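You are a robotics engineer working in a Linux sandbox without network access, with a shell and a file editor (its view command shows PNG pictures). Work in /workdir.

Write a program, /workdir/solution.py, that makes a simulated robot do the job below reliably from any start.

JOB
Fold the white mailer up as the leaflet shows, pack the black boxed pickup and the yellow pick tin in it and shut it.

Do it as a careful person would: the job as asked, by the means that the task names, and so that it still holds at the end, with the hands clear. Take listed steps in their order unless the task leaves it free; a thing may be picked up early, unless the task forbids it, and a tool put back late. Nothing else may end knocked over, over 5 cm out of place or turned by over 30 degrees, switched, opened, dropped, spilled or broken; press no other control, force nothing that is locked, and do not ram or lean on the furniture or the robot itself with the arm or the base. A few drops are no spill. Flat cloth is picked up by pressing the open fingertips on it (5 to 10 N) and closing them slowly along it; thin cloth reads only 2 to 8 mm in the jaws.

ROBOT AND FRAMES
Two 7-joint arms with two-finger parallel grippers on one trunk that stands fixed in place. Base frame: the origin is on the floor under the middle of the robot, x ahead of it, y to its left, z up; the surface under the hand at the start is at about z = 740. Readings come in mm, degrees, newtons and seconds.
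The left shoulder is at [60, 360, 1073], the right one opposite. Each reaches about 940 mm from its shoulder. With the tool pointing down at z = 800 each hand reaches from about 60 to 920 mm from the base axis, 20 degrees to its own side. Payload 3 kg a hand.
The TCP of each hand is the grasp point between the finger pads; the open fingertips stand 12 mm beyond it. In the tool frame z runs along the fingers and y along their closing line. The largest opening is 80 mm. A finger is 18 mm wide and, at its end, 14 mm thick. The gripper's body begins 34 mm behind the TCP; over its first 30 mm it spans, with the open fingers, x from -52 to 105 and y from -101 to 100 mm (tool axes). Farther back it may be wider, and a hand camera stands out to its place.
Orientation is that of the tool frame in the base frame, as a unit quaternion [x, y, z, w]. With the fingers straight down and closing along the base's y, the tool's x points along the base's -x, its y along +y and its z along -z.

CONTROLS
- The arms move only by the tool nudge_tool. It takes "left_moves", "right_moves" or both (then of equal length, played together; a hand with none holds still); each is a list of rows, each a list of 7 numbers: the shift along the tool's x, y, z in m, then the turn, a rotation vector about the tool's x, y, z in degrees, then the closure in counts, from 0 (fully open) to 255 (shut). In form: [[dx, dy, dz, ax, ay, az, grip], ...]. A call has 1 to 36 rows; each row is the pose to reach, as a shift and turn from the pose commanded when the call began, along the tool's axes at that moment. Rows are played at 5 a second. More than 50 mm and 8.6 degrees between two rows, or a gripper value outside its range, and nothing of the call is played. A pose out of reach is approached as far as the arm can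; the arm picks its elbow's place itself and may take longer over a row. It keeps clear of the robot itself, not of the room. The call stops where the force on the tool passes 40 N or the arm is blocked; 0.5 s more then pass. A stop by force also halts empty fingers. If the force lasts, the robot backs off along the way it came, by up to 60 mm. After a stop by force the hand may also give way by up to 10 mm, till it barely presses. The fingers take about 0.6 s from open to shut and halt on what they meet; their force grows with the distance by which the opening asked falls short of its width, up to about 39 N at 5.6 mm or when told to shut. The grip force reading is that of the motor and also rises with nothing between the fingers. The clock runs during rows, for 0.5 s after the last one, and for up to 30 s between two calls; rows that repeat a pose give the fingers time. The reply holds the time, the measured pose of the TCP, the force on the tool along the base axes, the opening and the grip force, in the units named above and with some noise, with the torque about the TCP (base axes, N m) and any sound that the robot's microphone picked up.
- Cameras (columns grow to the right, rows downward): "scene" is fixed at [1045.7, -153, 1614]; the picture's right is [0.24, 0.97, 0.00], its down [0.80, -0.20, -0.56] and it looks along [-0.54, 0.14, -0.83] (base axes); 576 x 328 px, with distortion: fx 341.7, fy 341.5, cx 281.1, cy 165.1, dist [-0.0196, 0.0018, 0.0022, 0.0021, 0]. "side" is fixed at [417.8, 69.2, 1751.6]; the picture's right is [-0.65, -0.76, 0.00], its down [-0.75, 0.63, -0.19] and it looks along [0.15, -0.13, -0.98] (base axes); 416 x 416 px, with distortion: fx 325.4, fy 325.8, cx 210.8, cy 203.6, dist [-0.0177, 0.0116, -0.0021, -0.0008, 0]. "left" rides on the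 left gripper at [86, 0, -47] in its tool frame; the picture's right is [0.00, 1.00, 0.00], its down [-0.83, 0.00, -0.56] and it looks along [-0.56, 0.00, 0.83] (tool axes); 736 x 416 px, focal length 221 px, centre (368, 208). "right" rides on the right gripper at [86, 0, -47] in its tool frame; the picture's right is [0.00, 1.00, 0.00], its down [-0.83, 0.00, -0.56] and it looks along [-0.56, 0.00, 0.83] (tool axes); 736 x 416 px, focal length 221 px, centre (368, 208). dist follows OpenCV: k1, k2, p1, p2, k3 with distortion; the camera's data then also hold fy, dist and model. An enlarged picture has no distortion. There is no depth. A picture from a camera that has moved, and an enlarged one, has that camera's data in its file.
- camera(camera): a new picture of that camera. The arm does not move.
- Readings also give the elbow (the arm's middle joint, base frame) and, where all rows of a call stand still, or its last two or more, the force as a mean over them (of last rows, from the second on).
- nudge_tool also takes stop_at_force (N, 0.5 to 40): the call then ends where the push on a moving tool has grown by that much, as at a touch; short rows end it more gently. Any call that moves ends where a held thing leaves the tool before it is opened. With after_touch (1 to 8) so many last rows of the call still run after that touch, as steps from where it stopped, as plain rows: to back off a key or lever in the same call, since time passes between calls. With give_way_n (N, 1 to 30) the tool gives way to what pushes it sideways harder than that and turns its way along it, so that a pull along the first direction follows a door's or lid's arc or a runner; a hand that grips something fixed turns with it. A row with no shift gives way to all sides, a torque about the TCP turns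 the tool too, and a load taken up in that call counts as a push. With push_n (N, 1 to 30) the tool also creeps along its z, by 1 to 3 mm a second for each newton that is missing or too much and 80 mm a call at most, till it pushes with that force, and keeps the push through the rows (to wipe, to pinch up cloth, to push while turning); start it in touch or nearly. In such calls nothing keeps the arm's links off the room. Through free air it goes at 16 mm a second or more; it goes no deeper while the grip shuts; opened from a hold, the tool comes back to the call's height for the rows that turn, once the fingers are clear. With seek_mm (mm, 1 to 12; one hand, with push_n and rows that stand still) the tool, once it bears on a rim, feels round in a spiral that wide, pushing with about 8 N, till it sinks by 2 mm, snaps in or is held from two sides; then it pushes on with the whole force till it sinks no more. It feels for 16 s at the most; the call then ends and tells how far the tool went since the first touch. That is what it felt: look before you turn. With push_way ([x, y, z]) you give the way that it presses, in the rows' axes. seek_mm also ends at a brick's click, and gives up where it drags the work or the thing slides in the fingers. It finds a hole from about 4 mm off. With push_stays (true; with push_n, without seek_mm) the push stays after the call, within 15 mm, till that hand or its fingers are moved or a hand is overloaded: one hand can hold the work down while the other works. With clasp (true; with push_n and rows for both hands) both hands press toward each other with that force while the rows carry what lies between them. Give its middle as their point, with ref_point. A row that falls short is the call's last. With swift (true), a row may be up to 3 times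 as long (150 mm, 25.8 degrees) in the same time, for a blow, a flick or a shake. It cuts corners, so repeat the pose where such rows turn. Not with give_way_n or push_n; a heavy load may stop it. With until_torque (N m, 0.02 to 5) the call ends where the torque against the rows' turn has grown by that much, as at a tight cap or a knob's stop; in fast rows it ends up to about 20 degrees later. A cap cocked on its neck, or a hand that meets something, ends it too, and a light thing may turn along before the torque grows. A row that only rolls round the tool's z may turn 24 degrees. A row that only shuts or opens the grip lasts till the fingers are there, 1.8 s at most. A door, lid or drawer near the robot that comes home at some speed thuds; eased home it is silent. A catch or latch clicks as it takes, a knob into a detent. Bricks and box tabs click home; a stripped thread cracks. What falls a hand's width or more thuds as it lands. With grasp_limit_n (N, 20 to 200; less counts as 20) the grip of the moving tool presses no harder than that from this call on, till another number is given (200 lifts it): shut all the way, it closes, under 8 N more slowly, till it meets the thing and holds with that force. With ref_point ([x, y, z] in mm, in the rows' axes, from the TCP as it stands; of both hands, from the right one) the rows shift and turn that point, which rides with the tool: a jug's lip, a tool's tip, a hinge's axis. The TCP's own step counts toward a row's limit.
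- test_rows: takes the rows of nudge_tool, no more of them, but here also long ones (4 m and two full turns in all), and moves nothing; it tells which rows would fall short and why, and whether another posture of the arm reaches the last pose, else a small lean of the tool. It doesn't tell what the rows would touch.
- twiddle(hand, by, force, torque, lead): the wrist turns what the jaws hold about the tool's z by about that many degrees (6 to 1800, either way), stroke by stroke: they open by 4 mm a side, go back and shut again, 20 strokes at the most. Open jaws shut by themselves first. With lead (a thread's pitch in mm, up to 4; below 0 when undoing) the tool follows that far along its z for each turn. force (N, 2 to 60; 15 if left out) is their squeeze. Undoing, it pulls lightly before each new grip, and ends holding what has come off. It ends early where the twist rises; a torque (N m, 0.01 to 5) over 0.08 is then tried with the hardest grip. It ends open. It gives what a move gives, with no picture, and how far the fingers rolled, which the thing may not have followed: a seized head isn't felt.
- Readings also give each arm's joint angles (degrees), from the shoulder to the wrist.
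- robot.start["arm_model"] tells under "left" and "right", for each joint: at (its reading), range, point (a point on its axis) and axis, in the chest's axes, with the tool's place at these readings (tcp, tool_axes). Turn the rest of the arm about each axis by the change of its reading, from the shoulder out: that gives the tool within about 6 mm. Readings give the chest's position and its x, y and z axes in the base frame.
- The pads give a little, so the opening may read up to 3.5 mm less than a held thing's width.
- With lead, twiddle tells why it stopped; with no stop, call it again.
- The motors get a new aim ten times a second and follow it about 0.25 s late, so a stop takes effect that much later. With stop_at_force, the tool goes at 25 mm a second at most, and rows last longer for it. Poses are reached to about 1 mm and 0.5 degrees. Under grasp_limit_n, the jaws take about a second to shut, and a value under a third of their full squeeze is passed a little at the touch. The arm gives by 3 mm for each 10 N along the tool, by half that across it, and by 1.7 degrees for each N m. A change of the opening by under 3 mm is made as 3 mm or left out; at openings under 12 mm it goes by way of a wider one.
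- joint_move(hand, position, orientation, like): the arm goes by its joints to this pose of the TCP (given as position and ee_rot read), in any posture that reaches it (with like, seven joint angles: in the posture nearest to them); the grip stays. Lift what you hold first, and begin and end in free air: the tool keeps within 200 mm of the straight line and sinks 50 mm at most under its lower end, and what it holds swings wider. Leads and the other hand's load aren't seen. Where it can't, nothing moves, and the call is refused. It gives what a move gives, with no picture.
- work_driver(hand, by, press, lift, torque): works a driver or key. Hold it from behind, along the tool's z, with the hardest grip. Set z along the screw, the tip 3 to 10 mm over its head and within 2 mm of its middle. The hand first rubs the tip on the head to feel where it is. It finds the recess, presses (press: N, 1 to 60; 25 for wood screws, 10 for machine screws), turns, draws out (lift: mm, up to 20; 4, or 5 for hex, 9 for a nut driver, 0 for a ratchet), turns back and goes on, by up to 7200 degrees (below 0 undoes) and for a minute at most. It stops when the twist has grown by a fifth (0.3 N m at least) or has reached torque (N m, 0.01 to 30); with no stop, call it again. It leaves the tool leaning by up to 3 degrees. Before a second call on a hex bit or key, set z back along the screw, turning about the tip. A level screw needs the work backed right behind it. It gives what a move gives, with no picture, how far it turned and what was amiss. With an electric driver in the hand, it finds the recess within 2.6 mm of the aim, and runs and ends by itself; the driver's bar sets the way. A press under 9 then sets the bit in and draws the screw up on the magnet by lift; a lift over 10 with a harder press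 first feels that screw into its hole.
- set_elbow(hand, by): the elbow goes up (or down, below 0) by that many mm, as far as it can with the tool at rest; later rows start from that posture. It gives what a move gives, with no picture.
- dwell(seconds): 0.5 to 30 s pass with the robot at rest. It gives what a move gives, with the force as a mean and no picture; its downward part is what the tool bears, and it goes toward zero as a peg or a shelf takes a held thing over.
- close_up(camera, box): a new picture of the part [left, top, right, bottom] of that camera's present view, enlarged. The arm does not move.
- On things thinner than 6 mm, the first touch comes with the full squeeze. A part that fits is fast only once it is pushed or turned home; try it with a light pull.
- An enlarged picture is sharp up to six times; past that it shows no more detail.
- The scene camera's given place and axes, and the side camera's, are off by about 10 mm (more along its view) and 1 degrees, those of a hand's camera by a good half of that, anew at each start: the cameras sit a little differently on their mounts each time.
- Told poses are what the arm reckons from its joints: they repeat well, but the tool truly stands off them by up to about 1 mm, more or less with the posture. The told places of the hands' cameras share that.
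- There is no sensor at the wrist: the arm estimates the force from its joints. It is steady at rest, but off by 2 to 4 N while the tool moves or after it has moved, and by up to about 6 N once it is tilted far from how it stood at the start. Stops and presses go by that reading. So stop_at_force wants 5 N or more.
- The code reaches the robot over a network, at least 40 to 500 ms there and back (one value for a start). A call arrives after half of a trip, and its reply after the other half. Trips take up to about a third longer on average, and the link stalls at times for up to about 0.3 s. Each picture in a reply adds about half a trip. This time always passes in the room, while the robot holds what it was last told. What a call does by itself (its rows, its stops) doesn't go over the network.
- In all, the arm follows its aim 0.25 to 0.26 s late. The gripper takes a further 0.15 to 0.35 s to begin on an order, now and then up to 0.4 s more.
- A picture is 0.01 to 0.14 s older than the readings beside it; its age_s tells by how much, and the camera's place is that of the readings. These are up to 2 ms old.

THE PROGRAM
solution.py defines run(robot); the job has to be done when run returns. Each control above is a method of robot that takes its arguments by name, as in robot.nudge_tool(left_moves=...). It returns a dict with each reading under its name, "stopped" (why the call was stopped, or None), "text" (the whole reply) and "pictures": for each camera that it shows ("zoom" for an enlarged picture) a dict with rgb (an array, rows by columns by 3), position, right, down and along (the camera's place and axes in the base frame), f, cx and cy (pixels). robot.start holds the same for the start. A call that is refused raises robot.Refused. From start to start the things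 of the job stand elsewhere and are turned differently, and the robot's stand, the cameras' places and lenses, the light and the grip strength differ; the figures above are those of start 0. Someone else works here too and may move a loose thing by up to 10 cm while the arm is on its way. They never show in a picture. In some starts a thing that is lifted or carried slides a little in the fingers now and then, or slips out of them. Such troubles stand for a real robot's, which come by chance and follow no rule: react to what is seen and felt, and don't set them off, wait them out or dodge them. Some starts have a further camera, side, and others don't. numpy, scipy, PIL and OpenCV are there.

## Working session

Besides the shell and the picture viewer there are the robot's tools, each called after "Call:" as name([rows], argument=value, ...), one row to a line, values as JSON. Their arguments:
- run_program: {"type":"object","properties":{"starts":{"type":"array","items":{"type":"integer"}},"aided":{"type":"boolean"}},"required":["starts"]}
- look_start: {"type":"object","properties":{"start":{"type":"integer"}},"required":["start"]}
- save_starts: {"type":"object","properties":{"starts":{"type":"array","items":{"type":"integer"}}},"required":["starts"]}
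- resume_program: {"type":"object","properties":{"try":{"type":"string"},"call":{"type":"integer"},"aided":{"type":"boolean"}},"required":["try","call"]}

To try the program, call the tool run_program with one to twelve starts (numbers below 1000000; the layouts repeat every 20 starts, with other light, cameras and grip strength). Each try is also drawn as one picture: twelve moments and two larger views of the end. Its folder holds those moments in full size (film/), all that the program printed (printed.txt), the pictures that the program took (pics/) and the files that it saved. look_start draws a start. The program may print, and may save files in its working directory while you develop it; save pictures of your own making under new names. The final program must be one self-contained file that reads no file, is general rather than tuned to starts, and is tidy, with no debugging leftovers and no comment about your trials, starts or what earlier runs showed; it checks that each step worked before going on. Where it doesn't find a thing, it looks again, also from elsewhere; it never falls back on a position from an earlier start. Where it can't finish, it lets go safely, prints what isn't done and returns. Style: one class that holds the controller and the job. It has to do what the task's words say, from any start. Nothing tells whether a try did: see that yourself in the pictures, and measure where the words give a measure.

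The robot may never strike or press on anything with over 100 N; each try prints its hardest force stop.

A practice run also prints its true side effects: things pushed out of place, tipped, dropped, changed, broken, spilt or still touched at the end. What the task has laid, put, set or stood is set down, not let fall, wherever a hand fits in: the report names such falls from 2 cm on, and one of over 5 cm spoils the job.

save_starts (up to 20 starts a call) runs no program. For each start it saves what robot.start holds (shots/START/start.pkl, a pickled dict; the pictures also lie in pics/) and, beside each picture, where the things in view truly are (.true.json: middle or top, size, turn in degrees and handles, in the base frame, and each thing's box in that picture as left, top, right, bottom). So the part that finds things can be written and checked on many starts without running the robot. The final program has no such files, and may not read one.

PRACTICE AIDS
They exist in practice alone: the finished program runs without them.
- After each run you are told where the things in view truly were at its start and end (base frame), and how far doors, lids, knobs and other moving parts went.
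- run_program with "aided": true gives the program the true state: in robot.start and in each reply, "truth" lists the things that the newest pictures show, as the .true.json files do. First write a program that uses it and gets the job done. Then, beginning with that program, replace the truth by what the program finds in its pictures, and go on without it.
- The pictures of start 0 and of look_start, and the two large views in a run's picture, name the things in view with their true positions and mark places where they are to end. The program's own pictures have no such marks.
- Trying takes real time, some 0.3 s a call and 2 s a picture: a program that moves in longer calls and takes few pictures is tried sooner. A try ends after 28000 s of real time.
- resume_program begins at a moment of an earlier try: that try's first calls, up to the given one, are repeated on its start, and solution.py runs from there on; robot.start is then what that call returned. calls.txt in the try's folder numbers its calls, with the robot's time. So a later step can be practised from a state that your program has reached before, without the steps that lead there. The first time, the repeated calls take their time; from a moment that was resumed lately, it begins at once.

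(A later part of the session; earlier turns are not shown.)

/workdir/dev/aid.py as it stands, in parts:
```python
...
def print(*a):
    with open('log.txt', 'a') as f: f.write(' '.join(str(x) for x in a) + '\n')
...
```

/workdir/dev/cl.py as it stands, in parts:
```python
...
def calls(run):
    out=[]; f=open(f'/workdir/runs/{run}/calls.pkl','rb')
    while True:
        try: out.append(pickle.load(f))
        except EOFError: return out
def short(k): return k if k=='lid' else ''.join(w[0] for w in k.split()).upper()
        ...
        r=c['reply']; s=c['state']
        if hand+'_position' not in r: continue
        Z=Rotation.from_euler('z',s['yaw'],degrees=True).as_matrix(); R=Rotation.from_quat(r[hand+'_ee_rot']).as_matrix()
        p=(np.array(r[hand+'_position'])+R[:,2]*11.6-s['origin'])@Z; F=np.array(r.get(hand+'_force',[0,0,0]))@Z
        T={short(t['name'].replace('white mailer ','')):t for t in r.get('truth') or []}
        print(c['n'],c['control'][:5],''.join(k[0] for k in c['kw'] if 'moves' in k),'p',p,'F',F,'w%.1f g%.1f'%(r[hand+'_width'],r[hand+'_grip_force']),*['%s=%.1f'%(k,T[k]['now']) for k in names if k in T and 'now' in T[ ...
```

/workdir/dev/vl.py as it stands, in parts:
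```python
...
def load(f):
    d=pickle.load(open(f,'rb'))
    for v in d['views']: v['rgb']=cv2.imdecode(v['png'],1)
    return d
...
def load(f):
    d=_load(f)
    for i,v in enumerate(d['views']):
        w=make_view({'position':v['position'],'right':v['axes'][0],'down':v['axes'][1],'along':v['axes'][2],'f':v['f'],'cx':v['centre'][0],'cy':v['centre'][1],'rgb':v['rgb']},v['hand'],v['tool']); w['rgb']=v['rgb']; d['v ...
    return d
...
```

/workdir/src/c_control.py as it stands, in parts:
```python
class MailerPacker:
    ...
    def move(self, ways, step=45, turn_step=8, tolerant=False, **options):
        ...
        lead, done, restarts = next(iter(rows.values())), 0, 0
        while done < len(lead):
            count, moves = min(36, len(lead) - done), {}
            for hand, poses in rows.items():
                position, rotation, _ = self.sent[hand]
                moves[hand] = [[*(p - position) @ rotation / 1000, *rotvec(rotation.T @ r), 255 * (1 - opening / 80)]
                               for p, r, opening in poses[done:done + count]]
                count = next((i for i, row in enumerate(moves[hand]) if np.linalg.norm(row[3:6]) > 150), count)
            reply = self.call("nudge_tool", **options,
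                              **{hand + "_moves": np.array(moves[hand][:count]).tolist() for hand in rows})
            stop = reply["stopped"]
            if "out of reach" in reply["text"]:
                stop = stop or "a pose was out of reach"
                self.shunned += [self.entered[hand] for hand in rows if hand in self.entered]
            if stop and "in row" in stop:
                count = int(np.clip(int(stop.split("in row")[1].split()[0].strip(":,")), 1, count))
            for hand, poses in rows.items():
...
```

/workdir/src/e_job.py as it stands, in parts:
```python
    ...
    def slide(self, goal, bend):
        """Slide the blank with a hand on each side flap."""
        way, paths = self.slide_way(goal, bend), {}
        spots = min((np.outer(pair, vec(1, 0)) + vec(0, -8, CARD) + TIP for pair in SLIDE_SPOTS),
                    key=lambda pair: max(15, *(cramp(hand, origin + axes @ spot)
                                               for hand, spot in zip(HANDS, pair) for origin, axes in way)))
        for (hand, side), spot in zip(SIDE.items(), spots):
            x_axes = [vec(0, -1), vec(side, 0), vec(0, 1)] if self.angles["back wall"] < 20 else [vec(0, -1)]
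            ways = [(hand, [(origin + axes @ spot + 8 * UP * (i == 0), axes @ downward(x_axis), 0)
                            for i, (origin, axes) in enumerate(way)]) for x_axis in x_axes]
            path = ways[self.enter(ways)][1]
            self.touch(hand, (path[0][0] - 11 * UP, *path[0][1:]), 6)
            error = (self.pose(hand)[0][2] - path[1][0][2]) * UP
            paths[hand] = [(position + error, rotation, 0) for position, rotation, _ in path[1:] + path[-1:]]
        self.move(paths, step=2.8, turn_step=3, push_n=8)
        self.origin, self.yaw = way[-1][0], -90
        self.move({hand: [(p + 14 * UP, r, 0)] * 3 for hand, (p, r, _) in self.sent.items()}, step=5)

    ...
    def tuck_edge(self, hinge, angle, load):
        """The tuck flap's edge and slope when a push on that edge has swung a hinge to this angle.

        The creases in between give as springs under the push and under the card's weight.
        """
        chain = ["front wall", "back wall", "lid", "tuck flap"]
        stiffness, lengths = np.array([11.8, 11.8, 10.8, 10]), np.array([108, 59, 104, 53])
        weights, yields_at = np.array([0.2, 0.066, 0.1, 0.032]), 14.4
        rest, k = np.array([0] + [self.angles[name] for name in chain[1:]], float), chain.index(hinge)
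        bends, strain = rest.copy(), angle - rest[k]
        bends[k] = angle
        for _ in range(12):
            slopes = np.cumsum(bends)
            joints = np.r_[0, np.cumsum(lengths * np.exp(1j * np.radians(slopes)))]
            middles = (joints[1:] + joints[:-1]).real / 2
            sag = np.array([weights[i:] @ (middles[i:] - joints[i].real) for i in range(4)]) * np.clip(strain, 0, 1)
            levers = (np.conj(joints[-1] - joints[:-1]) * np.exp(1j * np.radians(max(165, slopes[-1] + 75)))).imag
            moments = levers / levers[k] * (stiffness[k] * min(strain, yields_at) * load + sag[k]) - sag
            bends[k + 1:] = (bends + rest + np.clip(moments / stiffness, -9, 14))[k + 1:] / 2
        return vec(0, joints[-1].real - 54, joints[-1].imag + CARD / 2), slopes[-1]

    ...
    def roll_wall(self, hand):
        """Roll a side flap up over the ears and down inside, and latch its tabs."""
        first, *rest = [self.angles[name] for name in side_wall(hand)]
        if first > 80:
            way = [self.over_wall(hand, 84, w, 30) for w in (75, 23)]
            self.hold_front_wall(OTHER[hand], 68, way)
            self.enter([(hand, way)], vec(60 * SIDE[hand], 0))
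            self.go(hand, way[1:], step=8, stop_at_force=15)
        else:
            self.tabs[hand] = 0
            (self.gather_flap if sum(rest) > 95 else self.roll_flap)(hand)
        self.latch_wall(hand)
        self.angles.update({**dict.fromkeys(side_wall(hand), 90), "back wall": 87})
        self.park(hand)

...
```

```bash
cd /workdir; cat > /tmp/cu.py <<'E'
import sys; sys.path.insert(0,'dev')
from cl import *
for run in sys.argv[1:]:
    C=calls(run); seq=[]
    for i,c in enumerate(C):
        if c['op']=='curl' and c['control']=='nudge_tool' and c['kw'].get('stop_at_force')==5:
            h=[k for k in c['kw'] if 'moves' in k][0][:-6]; s=c['state']; Z=Rotation.from_euler('z',s['yaw'],degrees=True).as_matrix()
            if s['angles']['back wall']>45: continue
            out=[]; 
            for d in C[i:i+8]:
                r=d['reply']
                T={short(t['name'].replace('white mailer ','')):t for t in r.get('truth') or []}
                if 'TF' in T: tf=T['TF']
                out.append('w%.1f g%.0f F%.0f T%s'%(r[h+'_width'],r[h+'_grip_force'],r[h+'_force'][2],'%.1f'%T['TF']['now'] if 'TF' in T else '?'))
            r=c['reply']; R=Rotation.from_quat(r[h+'_ee_rot']).as_matrix()
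            e=(np.array(tf['pivot'])-s['origin'])@Z
            print(run[-2:],c['n'],h[0],'x%+.0f'%(R[:,0]@Z[:,0]),'dv%.1f'%(e[1]-217),'est%.0f'%s['angles']['tuck flap'],'z%.1f'%(r[h+'_position'][2]-751.6),' | '.join(out[1:]))
E
python3 /tmp/cu.py 097_start21 097_start24 097_start29 097_start32 097_start33 097_start34
```

```text
21 55 r x+1 dv1.7 est0 z3.6 w52.7 g2 F3 T0.0 | w52.8 g2 F10 T0.0 | w52.2 g9 F23 T0.0 | w52.2 g8 F21 T3.3 | w47.2 g0 F19 T6.1 | w47.2 g0 F19 T6.1 | w48.2 g0 F7 T6.1
21 73 r x+1 dv-2.0 est6 z3.5 w51.7 g0 F4 T6.1 | w52.2 g2 F11 T6.1 | w50.9 g7 F22 T6.1 | w50.6 g6 F5 T10.4 | w58.4 g0 F-1 T8.7 | w58.4 g0 F1 T8.7 | w58.4 g0 F1 T?
21 88 r x+1 dv-2.1 est8 z3.4 w51.6 g0 F4 T8.6 | w52.2 g2 F12 T8.4 | w51.0 g7 F16 T8.2 | w50.7 g6 F5 T14.5 | w58.0 g0 F1 T8.6 | w58.0 g0 F1 T8.6 | w58.0 g0 F0 T?
21 103 r x+1 dv-2.9 est10 z3.4 w51.0 g0 F3 T8.4 | w51.4 g2 F11 T7.7 | w50.8 g7 F18 T6.8 | w50.3 g6 F4 T13.4 | w57.3 g0 F0 T8.7 | w57.3 g0 F1 T8.7 | w57.3 g0 F2 T?
21 118 r x+1 dv-2.2 est9 z3.4 w51.5 g1 F5 T8.5 | w51.9 g2 F12 T8.3 | w51.0 g7 F19 T7.9 | w50.4 g6 F4 T14.0 | w57.5 g0 F-0 T8.8 | w57.5 g0 F1 T8.8 | w57.5 g0 F-0 T?
21 133 r x+1 dv-1.9 est11 z3.7 w51.0 g1 F5 T8.5 | w51.1 g2 F13 T7.7 | w50.7 g6 F20 T7.3 | w49.5 g4 F4 T13.5 | w57.2 g0 F-0 T8.1 | w57.2 g0 F1 T8.1 | w57.2 g0 F0 T?
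21 148 r x+1 dv0.5 est10 z3.7 w51.4 g0 F5 T8.0 | w51.9 g1 F13 T7.6 | w50.6 g7 F17 T7.2 | w50.6 g6 F16 T10.8 | w48.3 g2 F14 T40.8 | w48.2 g1 F14 T40.8 | w49.3 g4 F7 T23.4
24 57 l x-1 dv0.8 est0 z3.7 w52.6 g1 F4 T0.0 | w52.7 g2 F14 T0.1 | w52.0 g10 F18 T0.2 | w51.8 g9 F18 T3.5 | w47.3 g0 F14 T6.6 | w47.3 g0 F14 T6.6 | w48.1 g0 F6 T6.6
24 75 l x-1 dv0.6 est8 z3.5 w51.5 g0 F3 T6.6 | w51.8 g1 F10 T6.6 | w51.1 g8 F23 T6.6 | w50.9 g8 F22 T9.8 | w49.1 g2 F21 T36.8 | w49.1 g3 F21 T36.8 | w49.9 g4 F6 T21.3
29 56 r x+1 dv0.2 est0 z3.4 w51.6 g0 F5 T0.0 | w52.1 g1 F12 T0.0 | w50.6 g8 F21 T0.1 | w50.4 g8 F18 T3.6 | w48.0 g0 F20 T0.1 | w48.0 g0 F20 T0.1 | w48.5 g0 F9 T0.1
29 74 r x+1 dv1.0 est-0 z3.3 w51.6 g0 F5 T0.1 | w52.1 g2 F13 T0.1 | w50.6 g8 F20 T0.1 | w50.4 g7 F18 T3.5 | w48.0 g0 F17 T0.0 | w48.0 g0 F17 T0.0 | w48.5 g0 F9 T0.0
29 92 r x+1 dv1.8 est-0 z3.6 w51.6 g0 F4 T0.0 | w51.8 g1 F11 T0.0 | w50.4 g9 F20 T0.1 | w50.2 g9 F19 T3.3 | w47.5 g0 F19 T1.4 | w47.5 g0 F19 T1.4 | w47.8 g0 F8 T1.4
29 110 r x+1 dv0.0 est1 z3.3 w52.1 g1 F5 T1.5 | w52.3 g2 F12 T1.5 | w50.2 g9 F22 T1.4 | w49.9 g9 F18 T4.6 | w47.5 g0 F18 T4.0 | w47.5 g0 F18 T4.0 | w47.8 g0 F8 T4.0
29 128 r x+1 dv0.3 est3 z3.2 w51.6 g0 F4 T4.0 | w52.1 g2 F11 T4.0 | w49.9 g10 F19 T4.2 | w49.9 g9 F20 T7.1 | w48.5 g4 F19 T32.6 | w48.5 g4 F19 T32.6 | w48.5 g4 F7 T17.4
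32 125 l x-1 dv0.5 est0 z3.6 w51.7 g1 F4 T0.0 | w52.0 g1 F12 T0.0 | w51.0 g8 F21 T0.0 | w50.8 g8 F18 T3.3 | w47.8 g0 F16 T0.1 | w47.8 g0 F16 T0.1 | w48.5 g0 F6 T0.1
32 143 l x-1 dv-1.1 est-0 z3.5 w52.6 g0 F3 T0.1 | w52.8 g1 F9 T0.1 | w51.5 g12 F22 T0.0 | w51.4 g12 F21 T3.4 | w49.7 g6 F20 T30.9 | w49.7 g6 F20 T31.0 | w48.1 g1 F9 T14.2
32 161 l x-1 dv0.6 est14 z3.6 w51.4 g2 F4 T13.9 | w51.4 g2 F10 T13.8 | w49.8 g12 F18 T14.1 | w49.7 g11 F17 T17.4 | w47.2 g2 F4 T45.4 | w47.7 g3 F18 T44.8 | w47.6 g3 F18 T44.8
33 37 l x-1 dv1.2 est0 z3.8 w52.1 g1 F5 T0.0 | w52.2 g1 F10 T0.0 | w51.7 g10 F24 T0.0 | w51.6 g10 F22 T3.3 | w48.0 g0 F17 T7.3 | w48.0 g0 F17 T7.3 | w48.7 g1 F7 T7.3
33 55 l x-1 dv0.9 est8 z3.6 w51.8 g0 F4 T7.5 | w52.2 g2 F12 T7.5 | w50.9 g10 F18 T7.5 | w50.8 g10 F18 T11.0 | w48.4 g2 F14 T41.5 | w48.3 g1 F14 T41.5 | w49.0 g4 F9 T24.6
34 55 r x+1 dv-0.2 est0 z3.9 w51.9 g1 F2 T0.0 | w52.5 g2 F12 T0.0 | w50.8 g9 F18 T0.1 | w50.5 g8 F17 T3.5 | w47.3 g0 F16 T4.7 | w47.3 g0 F15 T4.7 | w48.1 g1 F6 T4.7
34 73 r x+1 dv-0.5 est5 z3.9 w51.9 g0 F4 T4.7 | w52.2 g1 F12 T4.7 | w51.0 g9 F20 T4.7 | w51.0 g8 F15 T7.3 | w49.3 g3 F16 T34.0 | w49.0 g3 F16 T34.0 | w49.6 g4 F6 T18.5
```

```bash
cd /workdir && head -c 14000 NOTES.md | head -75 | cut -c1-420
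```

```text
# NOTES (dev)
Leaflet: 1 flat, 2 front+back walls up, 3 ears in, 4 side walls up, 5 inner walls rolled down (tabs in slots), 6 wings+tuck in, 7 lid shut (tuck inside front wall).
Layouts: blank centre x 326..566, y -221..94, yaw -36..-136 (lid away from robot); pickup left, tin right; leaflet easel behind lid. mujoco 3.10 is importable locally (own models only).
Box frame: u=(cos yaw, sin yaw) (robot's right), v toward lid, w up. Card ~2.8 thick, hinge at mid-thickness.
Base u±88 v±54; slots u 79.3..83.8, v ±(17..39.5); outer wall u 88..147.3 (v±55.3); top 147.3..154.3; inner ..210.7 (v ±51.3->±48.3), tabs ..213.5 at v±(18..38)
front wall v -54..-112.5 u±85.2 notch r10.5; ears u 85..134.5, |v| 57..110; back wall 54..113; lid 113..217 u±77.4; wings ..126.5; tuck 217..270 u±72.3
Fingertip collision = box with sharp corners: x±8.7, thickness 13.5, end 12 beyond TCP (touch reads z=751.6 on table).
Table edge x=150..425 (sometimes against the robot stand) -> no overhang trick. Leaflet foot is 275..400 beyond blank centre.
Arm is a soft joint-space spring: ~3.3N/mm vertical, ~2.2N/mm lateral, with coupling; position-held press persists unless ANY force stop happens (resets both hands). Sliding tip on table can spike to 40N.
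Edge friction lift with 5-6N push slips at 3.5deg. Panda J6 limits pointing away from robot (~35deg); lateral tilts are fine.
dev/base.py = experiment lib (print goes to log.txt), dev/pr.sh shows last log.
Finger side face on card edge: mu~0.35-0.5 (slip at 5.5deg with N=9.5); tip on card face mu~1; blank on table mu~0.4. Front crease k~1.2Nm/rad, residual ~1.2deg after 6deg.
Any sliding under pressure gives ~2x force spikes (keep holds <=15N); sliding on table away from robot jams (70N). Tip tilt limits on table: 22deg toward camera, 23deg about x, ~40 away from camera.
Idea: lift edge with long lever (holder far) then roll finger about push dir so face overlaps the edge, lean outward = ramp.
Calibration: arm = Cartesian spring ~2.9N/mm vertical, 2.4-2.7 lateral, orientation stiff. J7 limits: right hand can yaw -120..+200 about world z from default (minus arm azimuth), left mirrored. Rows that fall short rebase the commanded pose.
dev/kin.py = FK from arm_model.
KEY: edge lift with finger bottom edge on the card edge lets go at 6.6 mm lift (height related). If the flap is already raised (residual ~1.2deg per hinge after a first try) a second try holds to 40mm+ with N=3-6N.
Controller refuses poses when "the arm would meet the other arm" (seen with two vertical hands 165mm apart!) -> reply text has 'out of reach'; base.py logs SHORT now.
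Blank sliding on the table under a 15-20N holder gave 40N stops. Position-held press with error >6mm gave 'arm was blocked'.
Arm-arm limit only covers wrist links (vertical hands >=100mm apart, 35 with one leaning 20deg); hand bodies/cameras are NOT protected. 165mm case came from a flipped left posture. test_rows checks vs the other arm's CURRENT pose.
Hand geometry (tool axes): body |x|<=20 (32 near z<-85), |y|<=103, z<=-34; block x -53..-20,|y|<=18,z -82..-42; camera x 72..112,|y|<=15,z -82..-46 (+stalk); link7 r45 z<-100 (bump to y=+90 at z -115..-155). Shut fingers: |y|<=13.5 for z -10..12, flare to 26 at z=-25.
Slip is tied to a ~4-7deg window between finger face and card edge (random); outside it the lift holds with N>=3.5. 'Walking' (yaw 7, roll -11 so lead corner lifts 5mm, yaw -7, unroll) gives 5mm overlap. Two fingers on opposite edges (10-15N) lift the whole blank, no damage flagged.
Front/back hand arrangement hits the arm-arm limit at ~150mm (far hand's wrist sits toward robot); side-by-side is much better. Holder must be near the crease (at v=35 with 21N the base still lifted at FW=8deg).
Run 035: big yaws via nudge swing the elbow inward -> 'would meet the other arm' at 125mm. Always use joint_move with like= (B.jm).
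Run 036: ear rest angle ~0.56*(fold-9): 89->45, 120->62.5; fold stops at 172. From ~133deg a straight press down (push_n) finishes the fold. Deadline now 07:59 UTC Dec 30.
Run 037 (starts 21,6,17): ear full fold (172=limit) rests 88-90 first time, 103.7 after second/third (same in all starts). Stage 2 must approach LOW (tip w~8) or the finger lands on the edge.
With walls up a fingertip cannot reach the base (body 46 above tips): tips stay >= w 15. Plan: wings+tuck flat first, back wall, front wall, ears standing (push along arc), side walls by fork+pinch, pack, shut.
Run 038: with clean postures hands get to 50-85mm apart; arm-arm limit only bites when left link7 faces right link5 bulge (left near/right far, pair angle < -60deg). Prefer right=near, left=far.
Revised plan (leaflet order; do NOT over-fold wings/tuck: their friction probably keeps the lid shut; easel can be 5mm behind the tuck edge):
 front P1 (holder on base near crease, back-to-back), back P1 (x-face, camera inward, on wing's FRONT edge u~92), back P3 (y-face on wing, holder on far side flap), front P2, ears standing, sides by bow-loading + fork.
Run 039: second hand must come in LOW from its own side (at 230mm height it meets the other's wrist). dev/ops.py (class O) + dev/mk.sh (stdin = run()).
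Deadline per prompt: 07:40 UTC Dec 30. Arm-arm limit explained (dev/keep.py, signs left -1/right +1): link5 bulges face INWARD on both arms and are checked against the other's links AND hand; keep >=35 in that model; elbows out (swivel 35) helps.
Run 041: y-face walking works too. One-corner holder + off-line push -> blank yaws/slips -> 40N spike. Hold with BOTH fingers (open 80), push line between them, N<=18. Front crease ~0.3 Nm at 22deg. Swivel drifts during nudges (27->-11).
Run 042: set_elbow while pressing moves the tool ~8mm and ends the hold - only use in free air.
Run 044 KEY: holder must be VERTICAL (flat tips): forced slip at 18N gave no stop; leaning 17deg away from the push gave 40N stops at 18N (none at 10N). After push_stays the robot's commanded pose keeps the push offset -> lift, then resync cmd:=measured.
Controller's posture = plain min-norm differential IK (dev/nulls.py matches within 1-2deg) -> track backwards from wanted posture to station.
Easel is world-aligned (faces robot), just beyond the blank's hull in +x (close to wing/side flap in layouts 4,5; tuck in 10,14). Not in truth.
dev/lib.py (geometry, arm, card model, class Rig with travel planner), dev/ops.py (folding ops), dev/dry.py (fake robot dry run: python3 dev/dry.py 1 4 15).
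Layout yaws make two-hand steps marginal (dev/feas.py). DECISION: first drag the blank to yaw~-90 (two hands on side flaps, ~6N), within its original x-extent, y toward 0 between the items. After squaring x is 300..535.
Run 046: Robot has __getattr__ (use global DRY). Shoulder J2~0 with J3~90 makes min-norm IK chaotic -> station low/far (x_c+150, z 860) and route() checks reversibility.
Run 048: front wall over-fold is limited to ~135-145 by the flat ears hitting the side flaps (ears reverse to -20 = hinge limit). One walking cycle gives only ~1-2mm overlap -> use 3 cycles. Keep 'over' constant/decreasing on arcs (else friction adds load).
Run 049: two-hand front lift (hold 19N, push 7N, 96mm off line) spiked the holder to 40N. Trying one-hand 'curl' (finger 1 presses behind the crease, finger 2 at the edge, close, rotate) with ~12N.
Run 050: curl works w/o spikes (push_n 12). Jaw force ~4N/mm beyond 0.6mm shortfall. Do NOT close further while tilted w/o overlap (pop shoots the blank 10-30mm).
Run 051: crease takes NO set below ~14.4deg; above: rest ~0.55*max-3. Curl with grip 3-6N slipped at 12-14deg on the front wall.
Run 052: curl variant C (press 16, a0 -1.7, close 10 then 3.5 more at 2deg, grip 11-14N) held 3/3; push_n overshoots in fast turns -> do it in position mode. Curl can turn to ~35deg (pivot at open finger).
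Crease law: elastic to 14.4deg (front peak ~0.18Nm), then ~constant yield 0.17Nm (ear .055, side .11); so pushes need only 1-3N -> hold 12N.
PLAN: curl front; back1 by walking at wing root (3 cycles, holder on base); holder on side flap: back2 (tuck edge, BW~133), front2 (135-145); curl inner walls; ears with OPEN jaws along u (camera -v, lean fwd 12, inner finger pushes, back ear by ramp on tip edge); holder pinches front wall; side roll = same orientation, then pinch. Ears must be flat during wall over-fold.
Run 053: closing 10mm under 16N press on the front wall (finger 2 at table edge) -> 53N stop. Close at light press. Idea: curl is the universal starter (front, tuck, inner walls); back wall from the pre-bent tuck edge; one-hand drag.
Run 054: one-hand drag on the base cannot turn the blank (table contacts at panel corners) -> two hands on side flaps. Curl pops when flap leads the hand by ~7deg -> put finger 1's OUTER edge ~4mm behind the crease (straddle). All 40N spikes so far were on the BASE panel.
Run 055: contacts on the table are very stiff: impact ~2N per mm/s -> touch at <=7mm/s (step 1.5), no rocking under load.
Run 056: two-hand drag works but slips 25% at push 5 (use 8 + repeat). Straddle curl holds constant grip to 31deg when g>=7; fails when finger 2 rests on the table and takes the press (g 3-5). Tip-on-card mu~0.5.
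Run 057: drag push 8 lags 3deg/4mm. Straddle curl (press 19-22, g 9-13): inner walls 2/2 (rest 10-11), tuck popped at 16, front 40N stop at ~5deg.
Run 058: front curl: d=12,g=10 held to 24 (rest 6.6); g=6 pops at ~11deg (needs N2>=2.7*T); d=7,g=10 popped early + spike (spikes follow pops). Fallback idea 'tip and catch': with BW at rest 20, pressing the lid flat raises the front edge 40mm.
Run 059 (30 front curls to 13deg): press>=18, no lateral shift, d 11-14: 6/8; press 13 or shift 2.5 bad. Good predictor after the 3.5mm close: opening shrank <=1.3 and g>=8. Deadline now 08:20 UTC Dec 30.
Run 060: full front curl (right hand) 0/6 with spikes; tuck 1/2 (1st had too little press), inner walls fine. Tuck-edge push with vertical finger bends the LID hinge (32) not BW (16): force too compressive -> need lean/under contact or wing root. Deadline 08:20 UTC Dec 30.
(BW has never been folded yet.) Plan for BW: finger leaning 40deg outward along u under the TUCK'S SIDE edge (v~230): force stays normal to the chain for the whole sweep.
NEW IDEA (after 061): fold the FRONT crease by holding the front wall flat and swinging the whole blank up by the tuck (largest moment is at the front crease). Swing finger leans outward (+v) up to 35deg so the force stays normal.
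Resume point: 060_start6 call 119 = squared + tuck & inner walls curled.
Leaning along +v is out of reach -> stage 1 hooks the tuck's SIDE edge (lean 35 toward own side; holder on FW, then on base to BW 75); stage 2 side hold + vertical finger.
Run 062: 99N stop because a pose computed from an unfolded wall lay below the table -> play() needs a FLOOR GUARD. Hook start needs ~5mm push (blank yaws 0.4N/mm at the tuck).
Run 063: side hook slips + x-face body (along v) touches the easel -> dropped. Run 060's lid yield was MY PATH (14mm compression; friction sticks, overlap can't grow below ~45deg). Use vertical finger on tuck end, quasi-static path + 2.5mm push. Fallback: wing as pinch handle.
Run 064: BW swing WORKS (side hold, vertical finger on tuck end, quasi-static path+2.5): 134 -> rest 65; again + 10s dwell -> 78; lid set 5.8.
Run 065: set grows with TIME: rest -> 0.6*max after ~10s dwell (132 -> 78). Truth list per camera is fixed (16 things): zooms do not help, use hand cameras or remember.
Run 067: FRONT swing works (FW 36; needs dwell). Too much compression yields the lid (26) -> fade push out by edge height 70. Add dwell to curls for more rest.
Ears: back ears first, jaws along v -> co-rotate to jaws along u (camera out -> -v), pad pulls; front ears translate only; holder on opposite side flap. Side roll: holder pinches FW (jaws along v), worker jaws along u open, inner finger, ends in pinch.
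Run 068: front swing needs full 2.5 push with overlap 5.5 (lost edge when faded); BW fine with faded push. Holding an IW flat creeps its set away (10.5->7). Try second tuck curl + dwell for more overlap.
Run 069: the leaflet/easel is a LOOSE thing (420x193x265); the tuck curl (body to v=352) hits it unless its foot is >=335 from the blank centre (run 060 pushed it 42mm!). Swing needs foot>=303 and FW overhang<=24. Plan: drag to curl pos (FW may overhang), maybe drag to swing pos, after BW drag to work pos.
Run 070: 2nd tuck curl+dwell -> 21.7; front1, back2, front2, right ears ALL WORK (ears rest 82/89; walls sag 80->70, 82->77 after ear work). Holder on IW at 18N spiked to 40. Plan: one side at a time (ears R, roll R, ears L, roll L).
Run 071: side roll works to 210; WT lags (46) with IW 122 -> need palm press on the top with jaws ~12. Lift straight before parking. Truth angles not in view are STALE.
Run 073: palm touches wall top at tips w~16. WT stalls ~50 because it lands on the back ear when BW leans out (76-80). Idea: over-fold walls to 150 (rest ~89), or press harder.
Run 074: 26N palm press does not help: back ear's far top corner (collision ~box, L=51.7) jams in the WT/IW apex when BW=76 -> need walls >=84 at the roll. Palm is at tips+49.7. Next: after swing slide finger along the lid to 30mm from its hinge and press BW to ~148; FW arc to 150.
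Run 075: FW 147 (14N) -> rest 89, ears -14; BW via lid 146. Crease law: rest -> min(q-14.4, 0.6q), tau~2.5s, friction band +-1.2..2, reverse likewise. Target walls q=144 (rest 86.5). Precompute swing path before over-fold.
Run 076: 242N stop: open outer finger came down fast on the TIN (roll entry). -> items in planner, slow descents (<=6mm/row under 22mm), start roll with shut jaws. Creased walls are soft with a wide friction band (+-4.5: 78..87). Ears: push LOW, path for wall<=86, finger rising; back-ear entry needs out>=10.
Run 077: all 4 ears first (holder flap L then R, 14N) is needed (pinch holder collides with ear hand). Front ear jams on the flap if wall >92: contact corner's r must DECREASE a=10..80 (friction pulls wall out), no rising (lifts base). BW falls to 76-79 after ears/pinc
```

```bash
cd /workdir && cat src/b_vision.py; ls shots | tr '\n' ' '; ls runs/097_start32 | tr '\n' ' '
```

```text
# ---------------------------------------------------------------- pictures

CAMERA_AXES = np.array([[0, 1, 0], [-0.827, 0, -0.562], [-0.562, 0, 0.827]])
OUTLINES = [np.array([vec(u, v, CARD / 2) for u, v in panel[3]]) for panel in PANELS.values()]
PANEL_MAP = np.full((600, 600), 255, np.uint8)  # the flat mailer at 1 mm a cell, with its middle at 300
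for number, corners in enumerate(OUTLINES):
    cv2.fillPoly(PANEL_MAP, [np.round(corners[:, :2] + 300).astype(np.int32)], number)


def project(view, points):
    rays = (points - view["position"]) @ view["axes"].T
    return view["centre"] - 0.5 + view["f"] * rays[..., :2] / np.maximum(rays[..., 2:], 1)


def rays_through(view, pixels):
    return (pixels + 0.5 - view["centre"]) / view["f"] @ view["axes"][:2] + view["axes"][2]


def sample(image, pixels, outside=0.0):
    """An image's values at a table of pixels."""
    return cv2.remap(image, pixels.astype(np.float32), None, cv2.INTER_LINEAR, borderValue=outside)


def make_view(picture, hand, tool_axes):
    """A hand camera's data, and maps from 0 to 1 of what its picture shows; the fingers count as 0.5."""
    view = {"hand": hand, "tool": tool_axes, "position": np.array(picture["position"], float), "f": picture["f"],
            "axes": np.array([picture[key] for key in ("right", "down", "along")], float),
            "centre": np.array([picture["cx"], picture["cy"]])}
    rgb = cv2.GaussianBlur(picture["rgb"].astype(np.float32), (0, 0), 0.7) + 4
    red, green, blue = cv2.split(rgb)
    rays = rays_through(view, np.dstack(np.indices(red.shape)[::-1])) @ tool_axes
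    clear, hue = -rays[..., 0] < 1.33 * rays[..., 2], np.log(blue / red)
    wooden = clear & (hue > -1.25) & (hue < -0.72)
    wood = np.median(rgb[wooden], 0) if wooden.any() else vec(160, 108, 63)
    tint, light = (hue - np.log(wood[2] / wood[0])) / 0.4, red / wood[0]
    pale = np.clip(tint, 0, 1)
    yellow = np.clip(np.log(green / blue * wood[2] / wood[1]) / 0.4, 0, 1) * (green / wood[1] > 0.9 * light)
    dark = np.maximum(np.clip((0.45 - light) / 0.15, 0, 1), pale * np.clip((0.85 - light) / 0.2, 0, 1))
    label = np.clip((tint - 0.9) / 0.2, 0, 1) * cv2.dilate(dark, np.ones((13, 13)))
    maps = {"clear": np.ones_like(red), "card": pale * np.clip((light - 0.2) / 0.15, 0, 1), TIN: yellow * (light > 0.3),
            PICKUP: cv2.morphologyEx(np.maximum(dark, label), cv2.MORPH_CLOSE, np.ones((5, 5))), "light": light}
    view.update({name: np.where(clear, image, 0.5).astype(np.float32) for name, image in maps.items()})
    white = green + blue - red * np.float32((wood[1] + wood[2]) / wood[0])
    view["slope"] = np.dstack(np.gradient(white)[::-1]) * (4 / cv2.GaussianBlur(red, (0, 0), 4))[..., None]
    return view


def remount(view, error):
    """A view corrected for its camera's shift and turn on the mount."""
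    tool = view["tool"]
    return {**view, "position": view["position"] + tool @ error[:3], "axes": view["axes"] @ turn(tool @ error[3:], 1).T}


def grid(centre, radius, step):
    line = np.arange(-(radius // step), radius // step + 1) * step
    return centre + np.array([vec(x, y) for x in line for y in line if np.hypot(x, y) <= radius])


def best_place(views, key, on, off, places, yaws):
    """(contrast, position, yaw) where a map is highest at the dots `on` and lowest at the dots `off`."""
    def mean(dots):
        return np.mean([sample(view[key], project(view, places[:, None] + dots), 0.5).mean(1) for view in views], 0)

    options = []
    for yaw in yaws:
        contrast = mean(on @ turn(UP, yaw).T) - mean(off @ turn(UP, yaw).T)
        options.append((contrast.max(), places[contrast.argmax()], yaw))
    return max(options, key=lambda option: option[0])


def silhouette(view, frames):
    """The pixels that the mailer covers."""
    mask = np.zeros(view["card"].shape, np.uint8)
    for outline, rotation, shift in zip(OUTLINES, *frames):
        cv2.fillPoly(mask, [np.round(16 * project(view, outline @ rotation.T + shift)).astype(np.int32)], 1, shift=4)
    return mask > 0


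def first_hits(view, frames, pixels):
    """The panel that each pixel shows and its depth, which is infinite beside the mailer."""
    start = np.einsum("pji,pj->pi", frames[0], view["position"] - frames[1])[:, None]
    ways = rays_through(view, pixels) @ frames[0]
    depth = (CARD * (start[..., 2] > CARD / 2) - start[..., 2]) / (ways[..., 2] + 1e-9)
    cells = np.clip(start[..., :2] + depth[..., None] * ways[..., :2] + 300.5, 0, 599).astype(int)
    depth[(PANEL_MAP[cells[..., 1], cells[..., 0]] != np.arange(len(PANELS))[:, None]) | (depth < 0)] = np.inf
    return depth.argmin(0), depth.min(0)


def edge_marks(view, frames, reach):
    """The card's edges that a view should show, and how much the picture looks like an edge across each.

    Gives their points on the flat mailer, their panels, pixels and outward normals, whether
    they are on the mailer's outline, and the likeness at whole pixels from -reach to reach.
    """
    faces = frames[0][RIM_PANEL, :, 2]
    facing = np.sign(np.sum(faces * (view["position"] - place(frames, RIM, RIM_PANEL)), 1))
    points = RIM + facing[:, None] * UP * CARD / 2
    pixels, ahead = (project(view, place(frames, p, RIM_PANEL)) for p in (points, points + np.cross(UP, RIM_NORMAL)))
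    along = unit(ahead - pixels + 1e-9)
    normals = along[:, ::-1] * [-1, 1] * facing[:, None]
    (own, depth), (other, beyond) = (first_hits(view, frames, pixels + shift * normals) for shift in (-2.5, 2.5))
    outline = np.isinf(beyond)
    behind = view["position"] + np.minimum(beyond, 1e4)[:, None] * rays_through(view, pixels + 2.5 * normals)
    step = np.abs(np.sum(faces * (behind - place(frames, points, RIM_PANEL)), 1)) > 8
    ridge = np.abs(np.sum(faces * frames[0][other, :, 2], 1)) < 0.7
    seen = ((own == RIM_PANEL) & np.isfinite(depth) & (outline | step | ridge)
            & (sample(view["clear"], pixels[None])[0] == 1))
    marks = [values[seen] for values in (points, RIM_PANEL, pixels, normals, outline)]
    if not seen.any():
        return *marks, np.zeros((0, 2 * reach + 1))
    across = pixels[seen, None] + np.arange(-reach, reach + 1)[:, None] * normals[seen, None]
    slope = np.mean([sample(view["slope"], across + shift * along[seen, None]) for shift in (-2, 0, 2)], 0)
    fall = -np.sum(slope * normals[seen, None], 2)
    return *marks, np.maximum(fall, -0.6 * fall * ~outline[seen, None])


def mailer_scene(views, state):
    """The views and panel frames for a state: x, y, yaw, the hinges' angles and both cameras' mount errors."""
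    mounts = dict(zip(HANDS, state[-12:].reshape(2, 6)))
    frames = stacked_frames(dict(zip(HINGES, state[3:])), vec(*state[:2], TABLE), turn(UP, state[2]))
    return [remount(view, mounts[view["hand"]]) for view in views], frames


def likeness(views, state):
    """How well a state explains the pictures, by the card's area and by its edges."""
    views, frames = mailer_scene(views, state)
    return sum((view["card"][silhouette(view, frames)] - 0.5).sum() * (340 / view["f"]) ** 2
               + 25 * (np.minimum(edge_marks(view, frames, 2)[-1].max(1) / 0.3, 1) - 0.45).sum() for view in views)


def scan_hinges(views, state, indices):
    """The state with these of its angles changed, by any amount, to suit the pictures."""
    def best(candidates):
        return max(candidates, key=lambda c: likeness(views, c) - 1.5 * np.abs(c - state).sum())

    chosen = np.isin(np.arange(len(state)), indices)
    found = best([np.where(chosen, share * state, state) for share in np.arange(0, 1.15, 0.1)])
    for changes in (np.arange(-120, 121, 5), np.arange(-12, 13, 3)):
        for index in indices:
            low = -3 if "top" in HINGES[index - 3] else -25
            found = best([found + change * (np.arange(len(state)) == index) for change in changes
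                          if change == 0 or low < found[index] + change < 125])
    return found


def fit_edges(views, state, spread, reaches):
    """Move a state, as far as its spread allows, until the model's edges lie on the pictures' edges."""
    free, prior = np.flatnonzero(spread), state
    for reach in reaches:
        seen, frames = mailer_scene(views, state)
        marks = [edge_marks(view, frames, reach) for view in seen]
        outline, profiles = (np.concatenate([mark[i] for mark in marks]) for i in (4, 5))
        offsets = np.arange(-reach, reach + 1)
        peaks = np.argmax(profiles * np.exp(-(offsets / reach) ** 2), 1)
        around = profiles ** 2 * (np.abs(offsets - offsets[peaks, None]) <= 1)
        misses = around @ offsets / (around.sum(1) + 1e-9)
        trust = np.clip(np.sqrt(around.max(1)) / 0.3, 0, 1) ** 2 * np.where(outline, 0.4, 0.12)

        def shifts(change):
            seen, frames = mailer_scene(views, state + change)
            return np.concatenate([np.sum((project(view, place(frames, points, panels)) - pixels) * normals, 1)
                                   for view, (points, panels, pixels, normals, *_) in zip(seen, marks)])

        jacobian = np.column_stack([shifts(0.1 * change) / 0.1 for change in np.eye(len(state))[free]])
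        step = np.zeros(len(free))
        for scale in np.geomspace(reach, max(0.8, reach / 6), 6):
            weights = trust / (1 + ((jacobian @ step - misses) / scale) ** 2) * min(1, 1.5 / scale) ** 2
            step = np.linalg.solve(jacobian.T * weights @ jacobian + np.diag(spread[free] ** -2.0),
                                   jacobian.T * weights @ misses + (prior - state)[free] / spread[free] ** 2)
        state = state + step @ np.eye(len(state))[free]
    return state


def search_mailer(views, state, radius, step, twists):
    """The state shifted and turned to where the mailer, folded as it is, best suits the pictures' colours."""
    views, frames = mailer_scene(views, state)
    ring = RIM + 14 * RIM_NORMAL
    free = np.all([np.isinf(first_hits(view, frames, project(view, place(frames, ring, RIM_PANEL)))[1])
                   for view in views], 0)
    frames = mailer_scene([], np.r_[0, 0, 0, state[3:]])[1]
    on, off = place(frames, INNER, INNER_PANEL)[::5], place(frames, ring, RIM_PANEL)[free][::2]
    _, origin, yaw = best_place(views, "card", on, off, grid(vec(*state[:2]), radius, step), state[2] + twists)
    return np.r_[origin[:2], yaw, state[3:]]


def fit_mailer(views, state, hinges=(), calibrate=False):
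    """The state that fits the pictures; the named hinges may be far from where it has them."""
    heights = place(mailer_scene([], state)[1], RIM, RIM_PANEL)[:, 2] - TABLE
    raised = [heights[RIM_PANEL == i].max() > 8 and "top" not in name for i, name in enumerate(HINGES, 1)]
    named = np.array([name in hinges for name in HINGES])
    spread = np.r_[20, 20, 8, np.where(named, 12, 6 * np.array(raised)),
                   calibrate * np.tile([4, 4, 6, 0.6, 0.6, 0.6], 2)]
    if not hinges:
        return fit_edges(views, state, spread, (16, 10, 6, 3, 3))
    state = fit_edges(views, state, spread * (np.arange(len(state)) < 3), (12, 6))
    return fit_edges(views, scan_hinges(views, state, 3 + np.flatnonzero(named)), spread, (8, 5, 3, 3))


def outline_support(views, state):
    """The share of the mailer's outline that the worst of the views confirms."""
    views, frames = mailer_scene(views, state)
    marks = [edge_marks(view, frames, 2)[-2:] for view in views]
    return min(np.sum(profiles[outline].max(1) > 0.15) / max(outline.sum(), 30) for outline, profiles in marks)


def spot_item(view, name, places):
    """(contrast, position, yaw) of what looks most like an item, by its colour."""
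    outline, top = item_outline(name), ITEM_SIZE[name][2] * UP
    on, off = np.vstack([0.8 * outline[::2], 0.5 * outline[::3]]) + top, outline + 14 * unit(outline) + top / 2
    return best_place([view], name, on, off, places, range(0, 180, 15) if name == PICKUP else [0])


def trace_item(view, name, position, yaw):
    """(position, yaw) of an item from its outline, near a rough place."""
    length, width, height = ITEM_SIZE[name]
    points = np.vstack([item_outline(name), item_outline(name) + height * UP])
    pixels = project(view, points @ turn(UP, yaw).T + position).astype(np.float32)
    hull = cv2.convexHull(pixels)
    rim = points[[cv2.pointPolygonTest(hull, pixel, True) < 0.3 for pixel in pixels.tolist()]]
    on, off = (np.vstack([rim * (1 + sense * margin * vec(2 / length, 2 / width)) for margin in (1, 3, 5)])
               for sense in (-1, 1))
    return best_place([view], name, on, off, grid(position, 14, 1), yaw + np.arange(-15, 16, 1.5) * (name == PICKUP))[1:]


0 1 10 11 12 13 14 15 16 17 18 19 2 3 4 5 6 7 8 9 calls.pkl calls.txt film film.png log.txt look001.pkl look002.pkl look003.pkl look004.pkl look005.pkl look006.pkl look007.pkl look008.pkl look009.pkl look010.pkl look011.pkl look012.pkl look013.pkl look014.pkl look015.pkl look016.pkl pics printed.txt solution.py 
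```

```bash
cd /workdir && cat > /tmp/ov.py <<'E'
import pickle,cv2,numpy as np,sys
rows=[]
for a in sys.argv[1:]:
    run,n=a.split(':')
    d=pickle.load(open(f'/workdir/runs/{run}/look{int(n):03d}.pkl','rb'))
    ims=[cv2.imdecode(v['png'],1)[...,::-1] for v in d['views']]
    ims=[cv2.resize(i,(736,416)) for i in ims[:2]]
    if len(ims)<2: ims.append(ims[0]*0)
    rows.append(np.hstack(ims))
cv2.imwrite('/tmp/a.png',np.vstack(rows))
E
python3 /tmp/ov.py 097_start32:1 097_start32:14 097_start29:1
```

```text
(no output)
```

View /tmp/a.png

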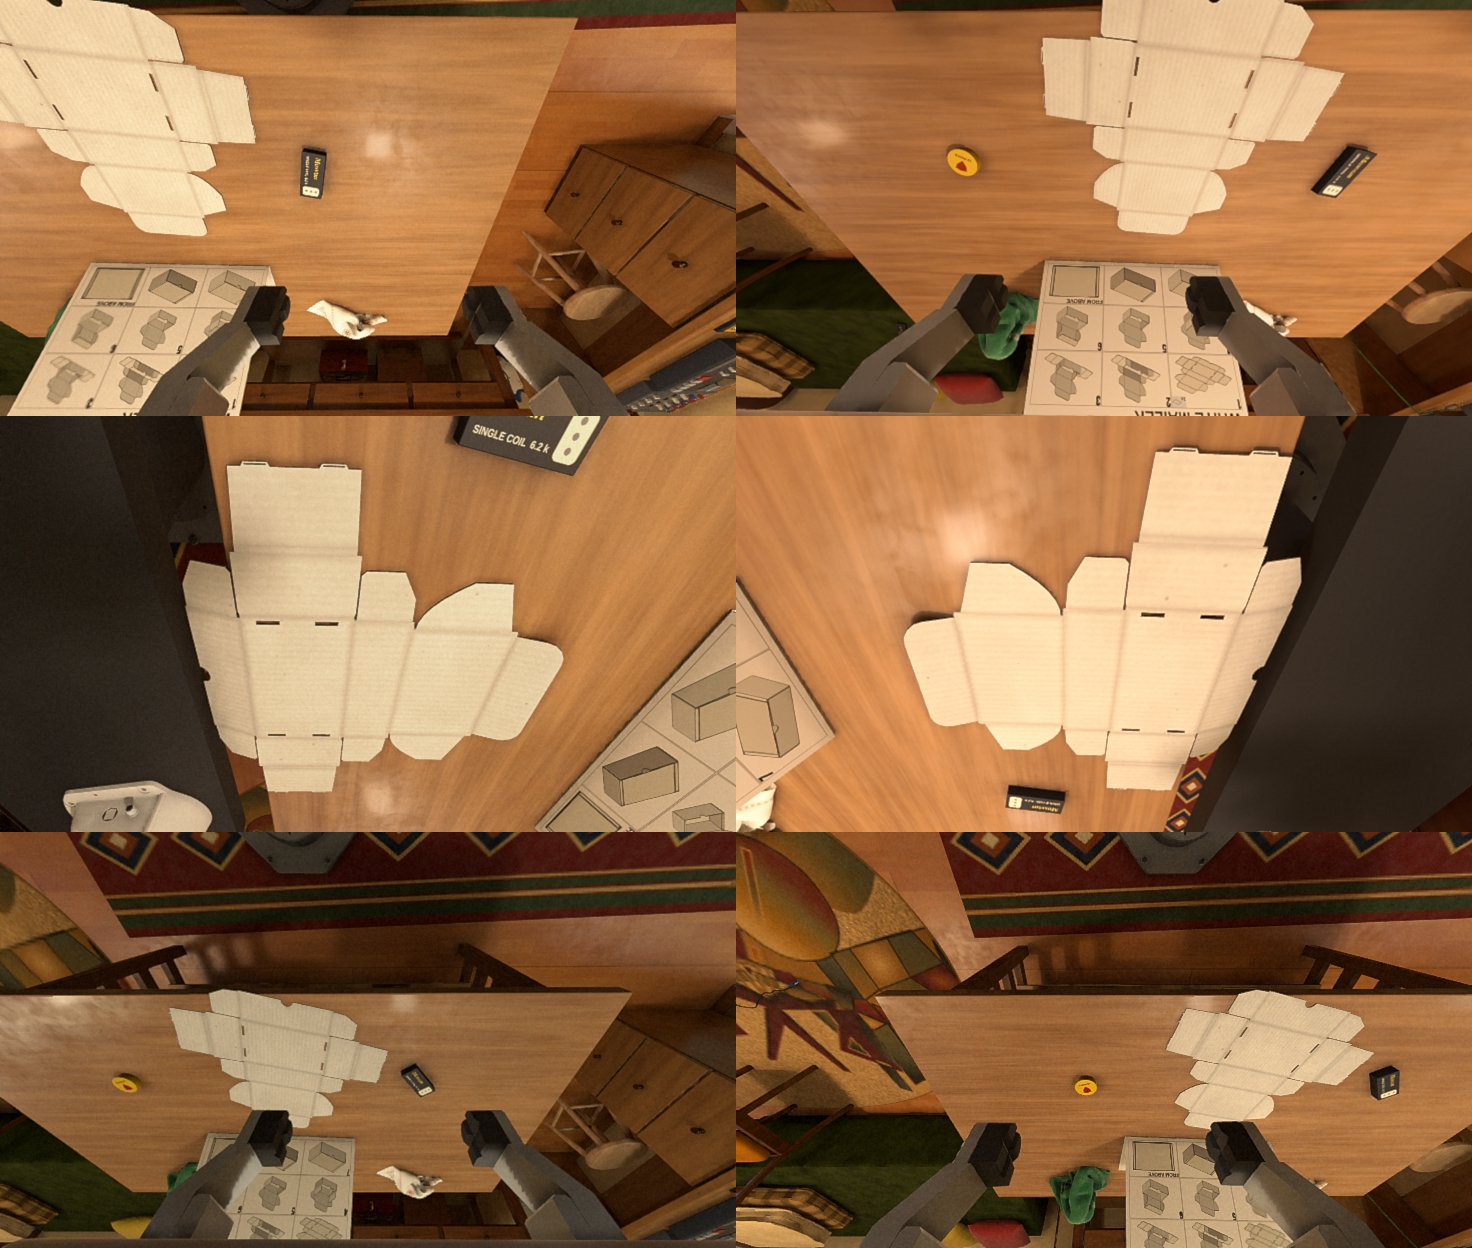

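```bash
cd /workdir; cat dev/vi.py; cat dev/vt.py | head -40; ls -d runs/09[2-7]*
```

```text
exec(open('dev/vl.py').read())
rows=[]
for f in sys.argv[1:]:
    d=load(f'runs/{f}.pkl'); b=packer(d)
    if not np.any(b.mount['left']):
        e=load(f'runs/{f[:-3]}003.pkl'); c=packer(e); c.fit(e['views'],(),True); b.mount=c.mount
    V=b.corrected(d['views']); ims=[]; b.items={}; b.locate_items(d['views'],d['names'])
    for k,n in (('black boxed pickup',PICKUP),('yellow pick tin',TIN)):
        if n not in d['names']: continue
        c=vec(*d['T'][k]['centre'][:2],TABLE); v=min(V,key=lambda v:np.linalg.norm(v['position']-c))
        s=np.linalg.norm(v['position']-c)/v['f']*2.6; p=project(v,c+8*UP); M=np.array([[s,0,180-s*p[0]],[0,s,180-s*p[1]]]); w=lambda x:cv2.warpAffine(x,M,(360,360),flags=cv2.INTER_CUBIC)
        a=w(v['rgb'])
        for pose,col in (((c,d['T'][k]['yaw']),(0,255,0)),(b.items.get(n),(0,0,255))):
            if pose is None: continue
            o=item_outline(n)@turn(UP,pose[1]).T+pose[0]; h=cv2.convexHull(project(v,np.vstack([o,o+ITEM_SIZE[n][2]*UP])).astype(np.float32))[:,0]
            cv2.polylines(a,[(s*(h-p)+180).round().astype(np.int32)],True,col)
        ims+=[a,np.dstack([np.clip(w(v[n])*255,0,255).astype(np.uint8)]*3)]
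    rows+=ims
sheet(rows,'/tmp/a.png',4)
"replay the looks of runs through the vision: vt.py run [first last]; carries its own estimate of unnamed hinges along"
exec(open('dev/vl.py').read())
run=sys.argv[1]; lo,hi=(list(map(int,sys.argv[2:]))+[0,999][len(sys.argv)-2:]); sup=1; last=None; mine=None
for f in sorted(glob.glob(f'runs/{run}/look*.pkl')):
    n=int(f[-7:-4])
    if not lo<=n<=hi: continue
    d=load(f); t=time.process_time(); b=packer(d,support=sup); V=d['views']
    if d['kind']=='fit':
        for k in HINGES:
            if ('outer' in k or 'top' in k) and b.angles[k]<10 or 'wing' in k and b.angles[k]<40: b.angles[k]=0
        ok=b.fit(V,d['hinges']); sup=b.support; c,yaw,A=d['true'] or (b.origin,b.yaw,{})
        print(n,'' if ok else 'BAD','q%.2f'%outline_support(V,b.state()),(b.origin-c)[:2],'%.1f'%(b.yaw-yaw),' '.join('%s=%.0f/%.0f'%(short(k),b.angles[k],A[k]) for k in HINGES if k in d['fresh'] and abs(A[k]-b.angles[k])>3),'%.1fs'%(time.process_time()-t))
    if d['kind']=='items':
        b.items={}; b.locate_items(V,d['names'])
        print(n,*[(m,b.items[m][0][:2]-d['T'][k]['centre'][:2],round((b.items[m][1]-d['T'][k]['yaw']+90)%180-90)*(m==PICKUP)) if m in b.items else (m,None) for k,m in (('black boxed pickup',PICKUP),('yellow pick tin',TIN)) if m in d['names'] and k in d['T']])
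runs/092_start1
runs/092_start13
runs/092_start4
runs/092_start9
runs/093_start1
runs/094_start1
runs/095_start1
runs/096_start21
runs/096_start24
runs/096_start29
runs/096_start32
runs/096_start33
runs/096_start34
runs/097_start21
runs/097_start24
runs/097_start29
runs/097_start32
runs/097_start33
runs/097_start34
```

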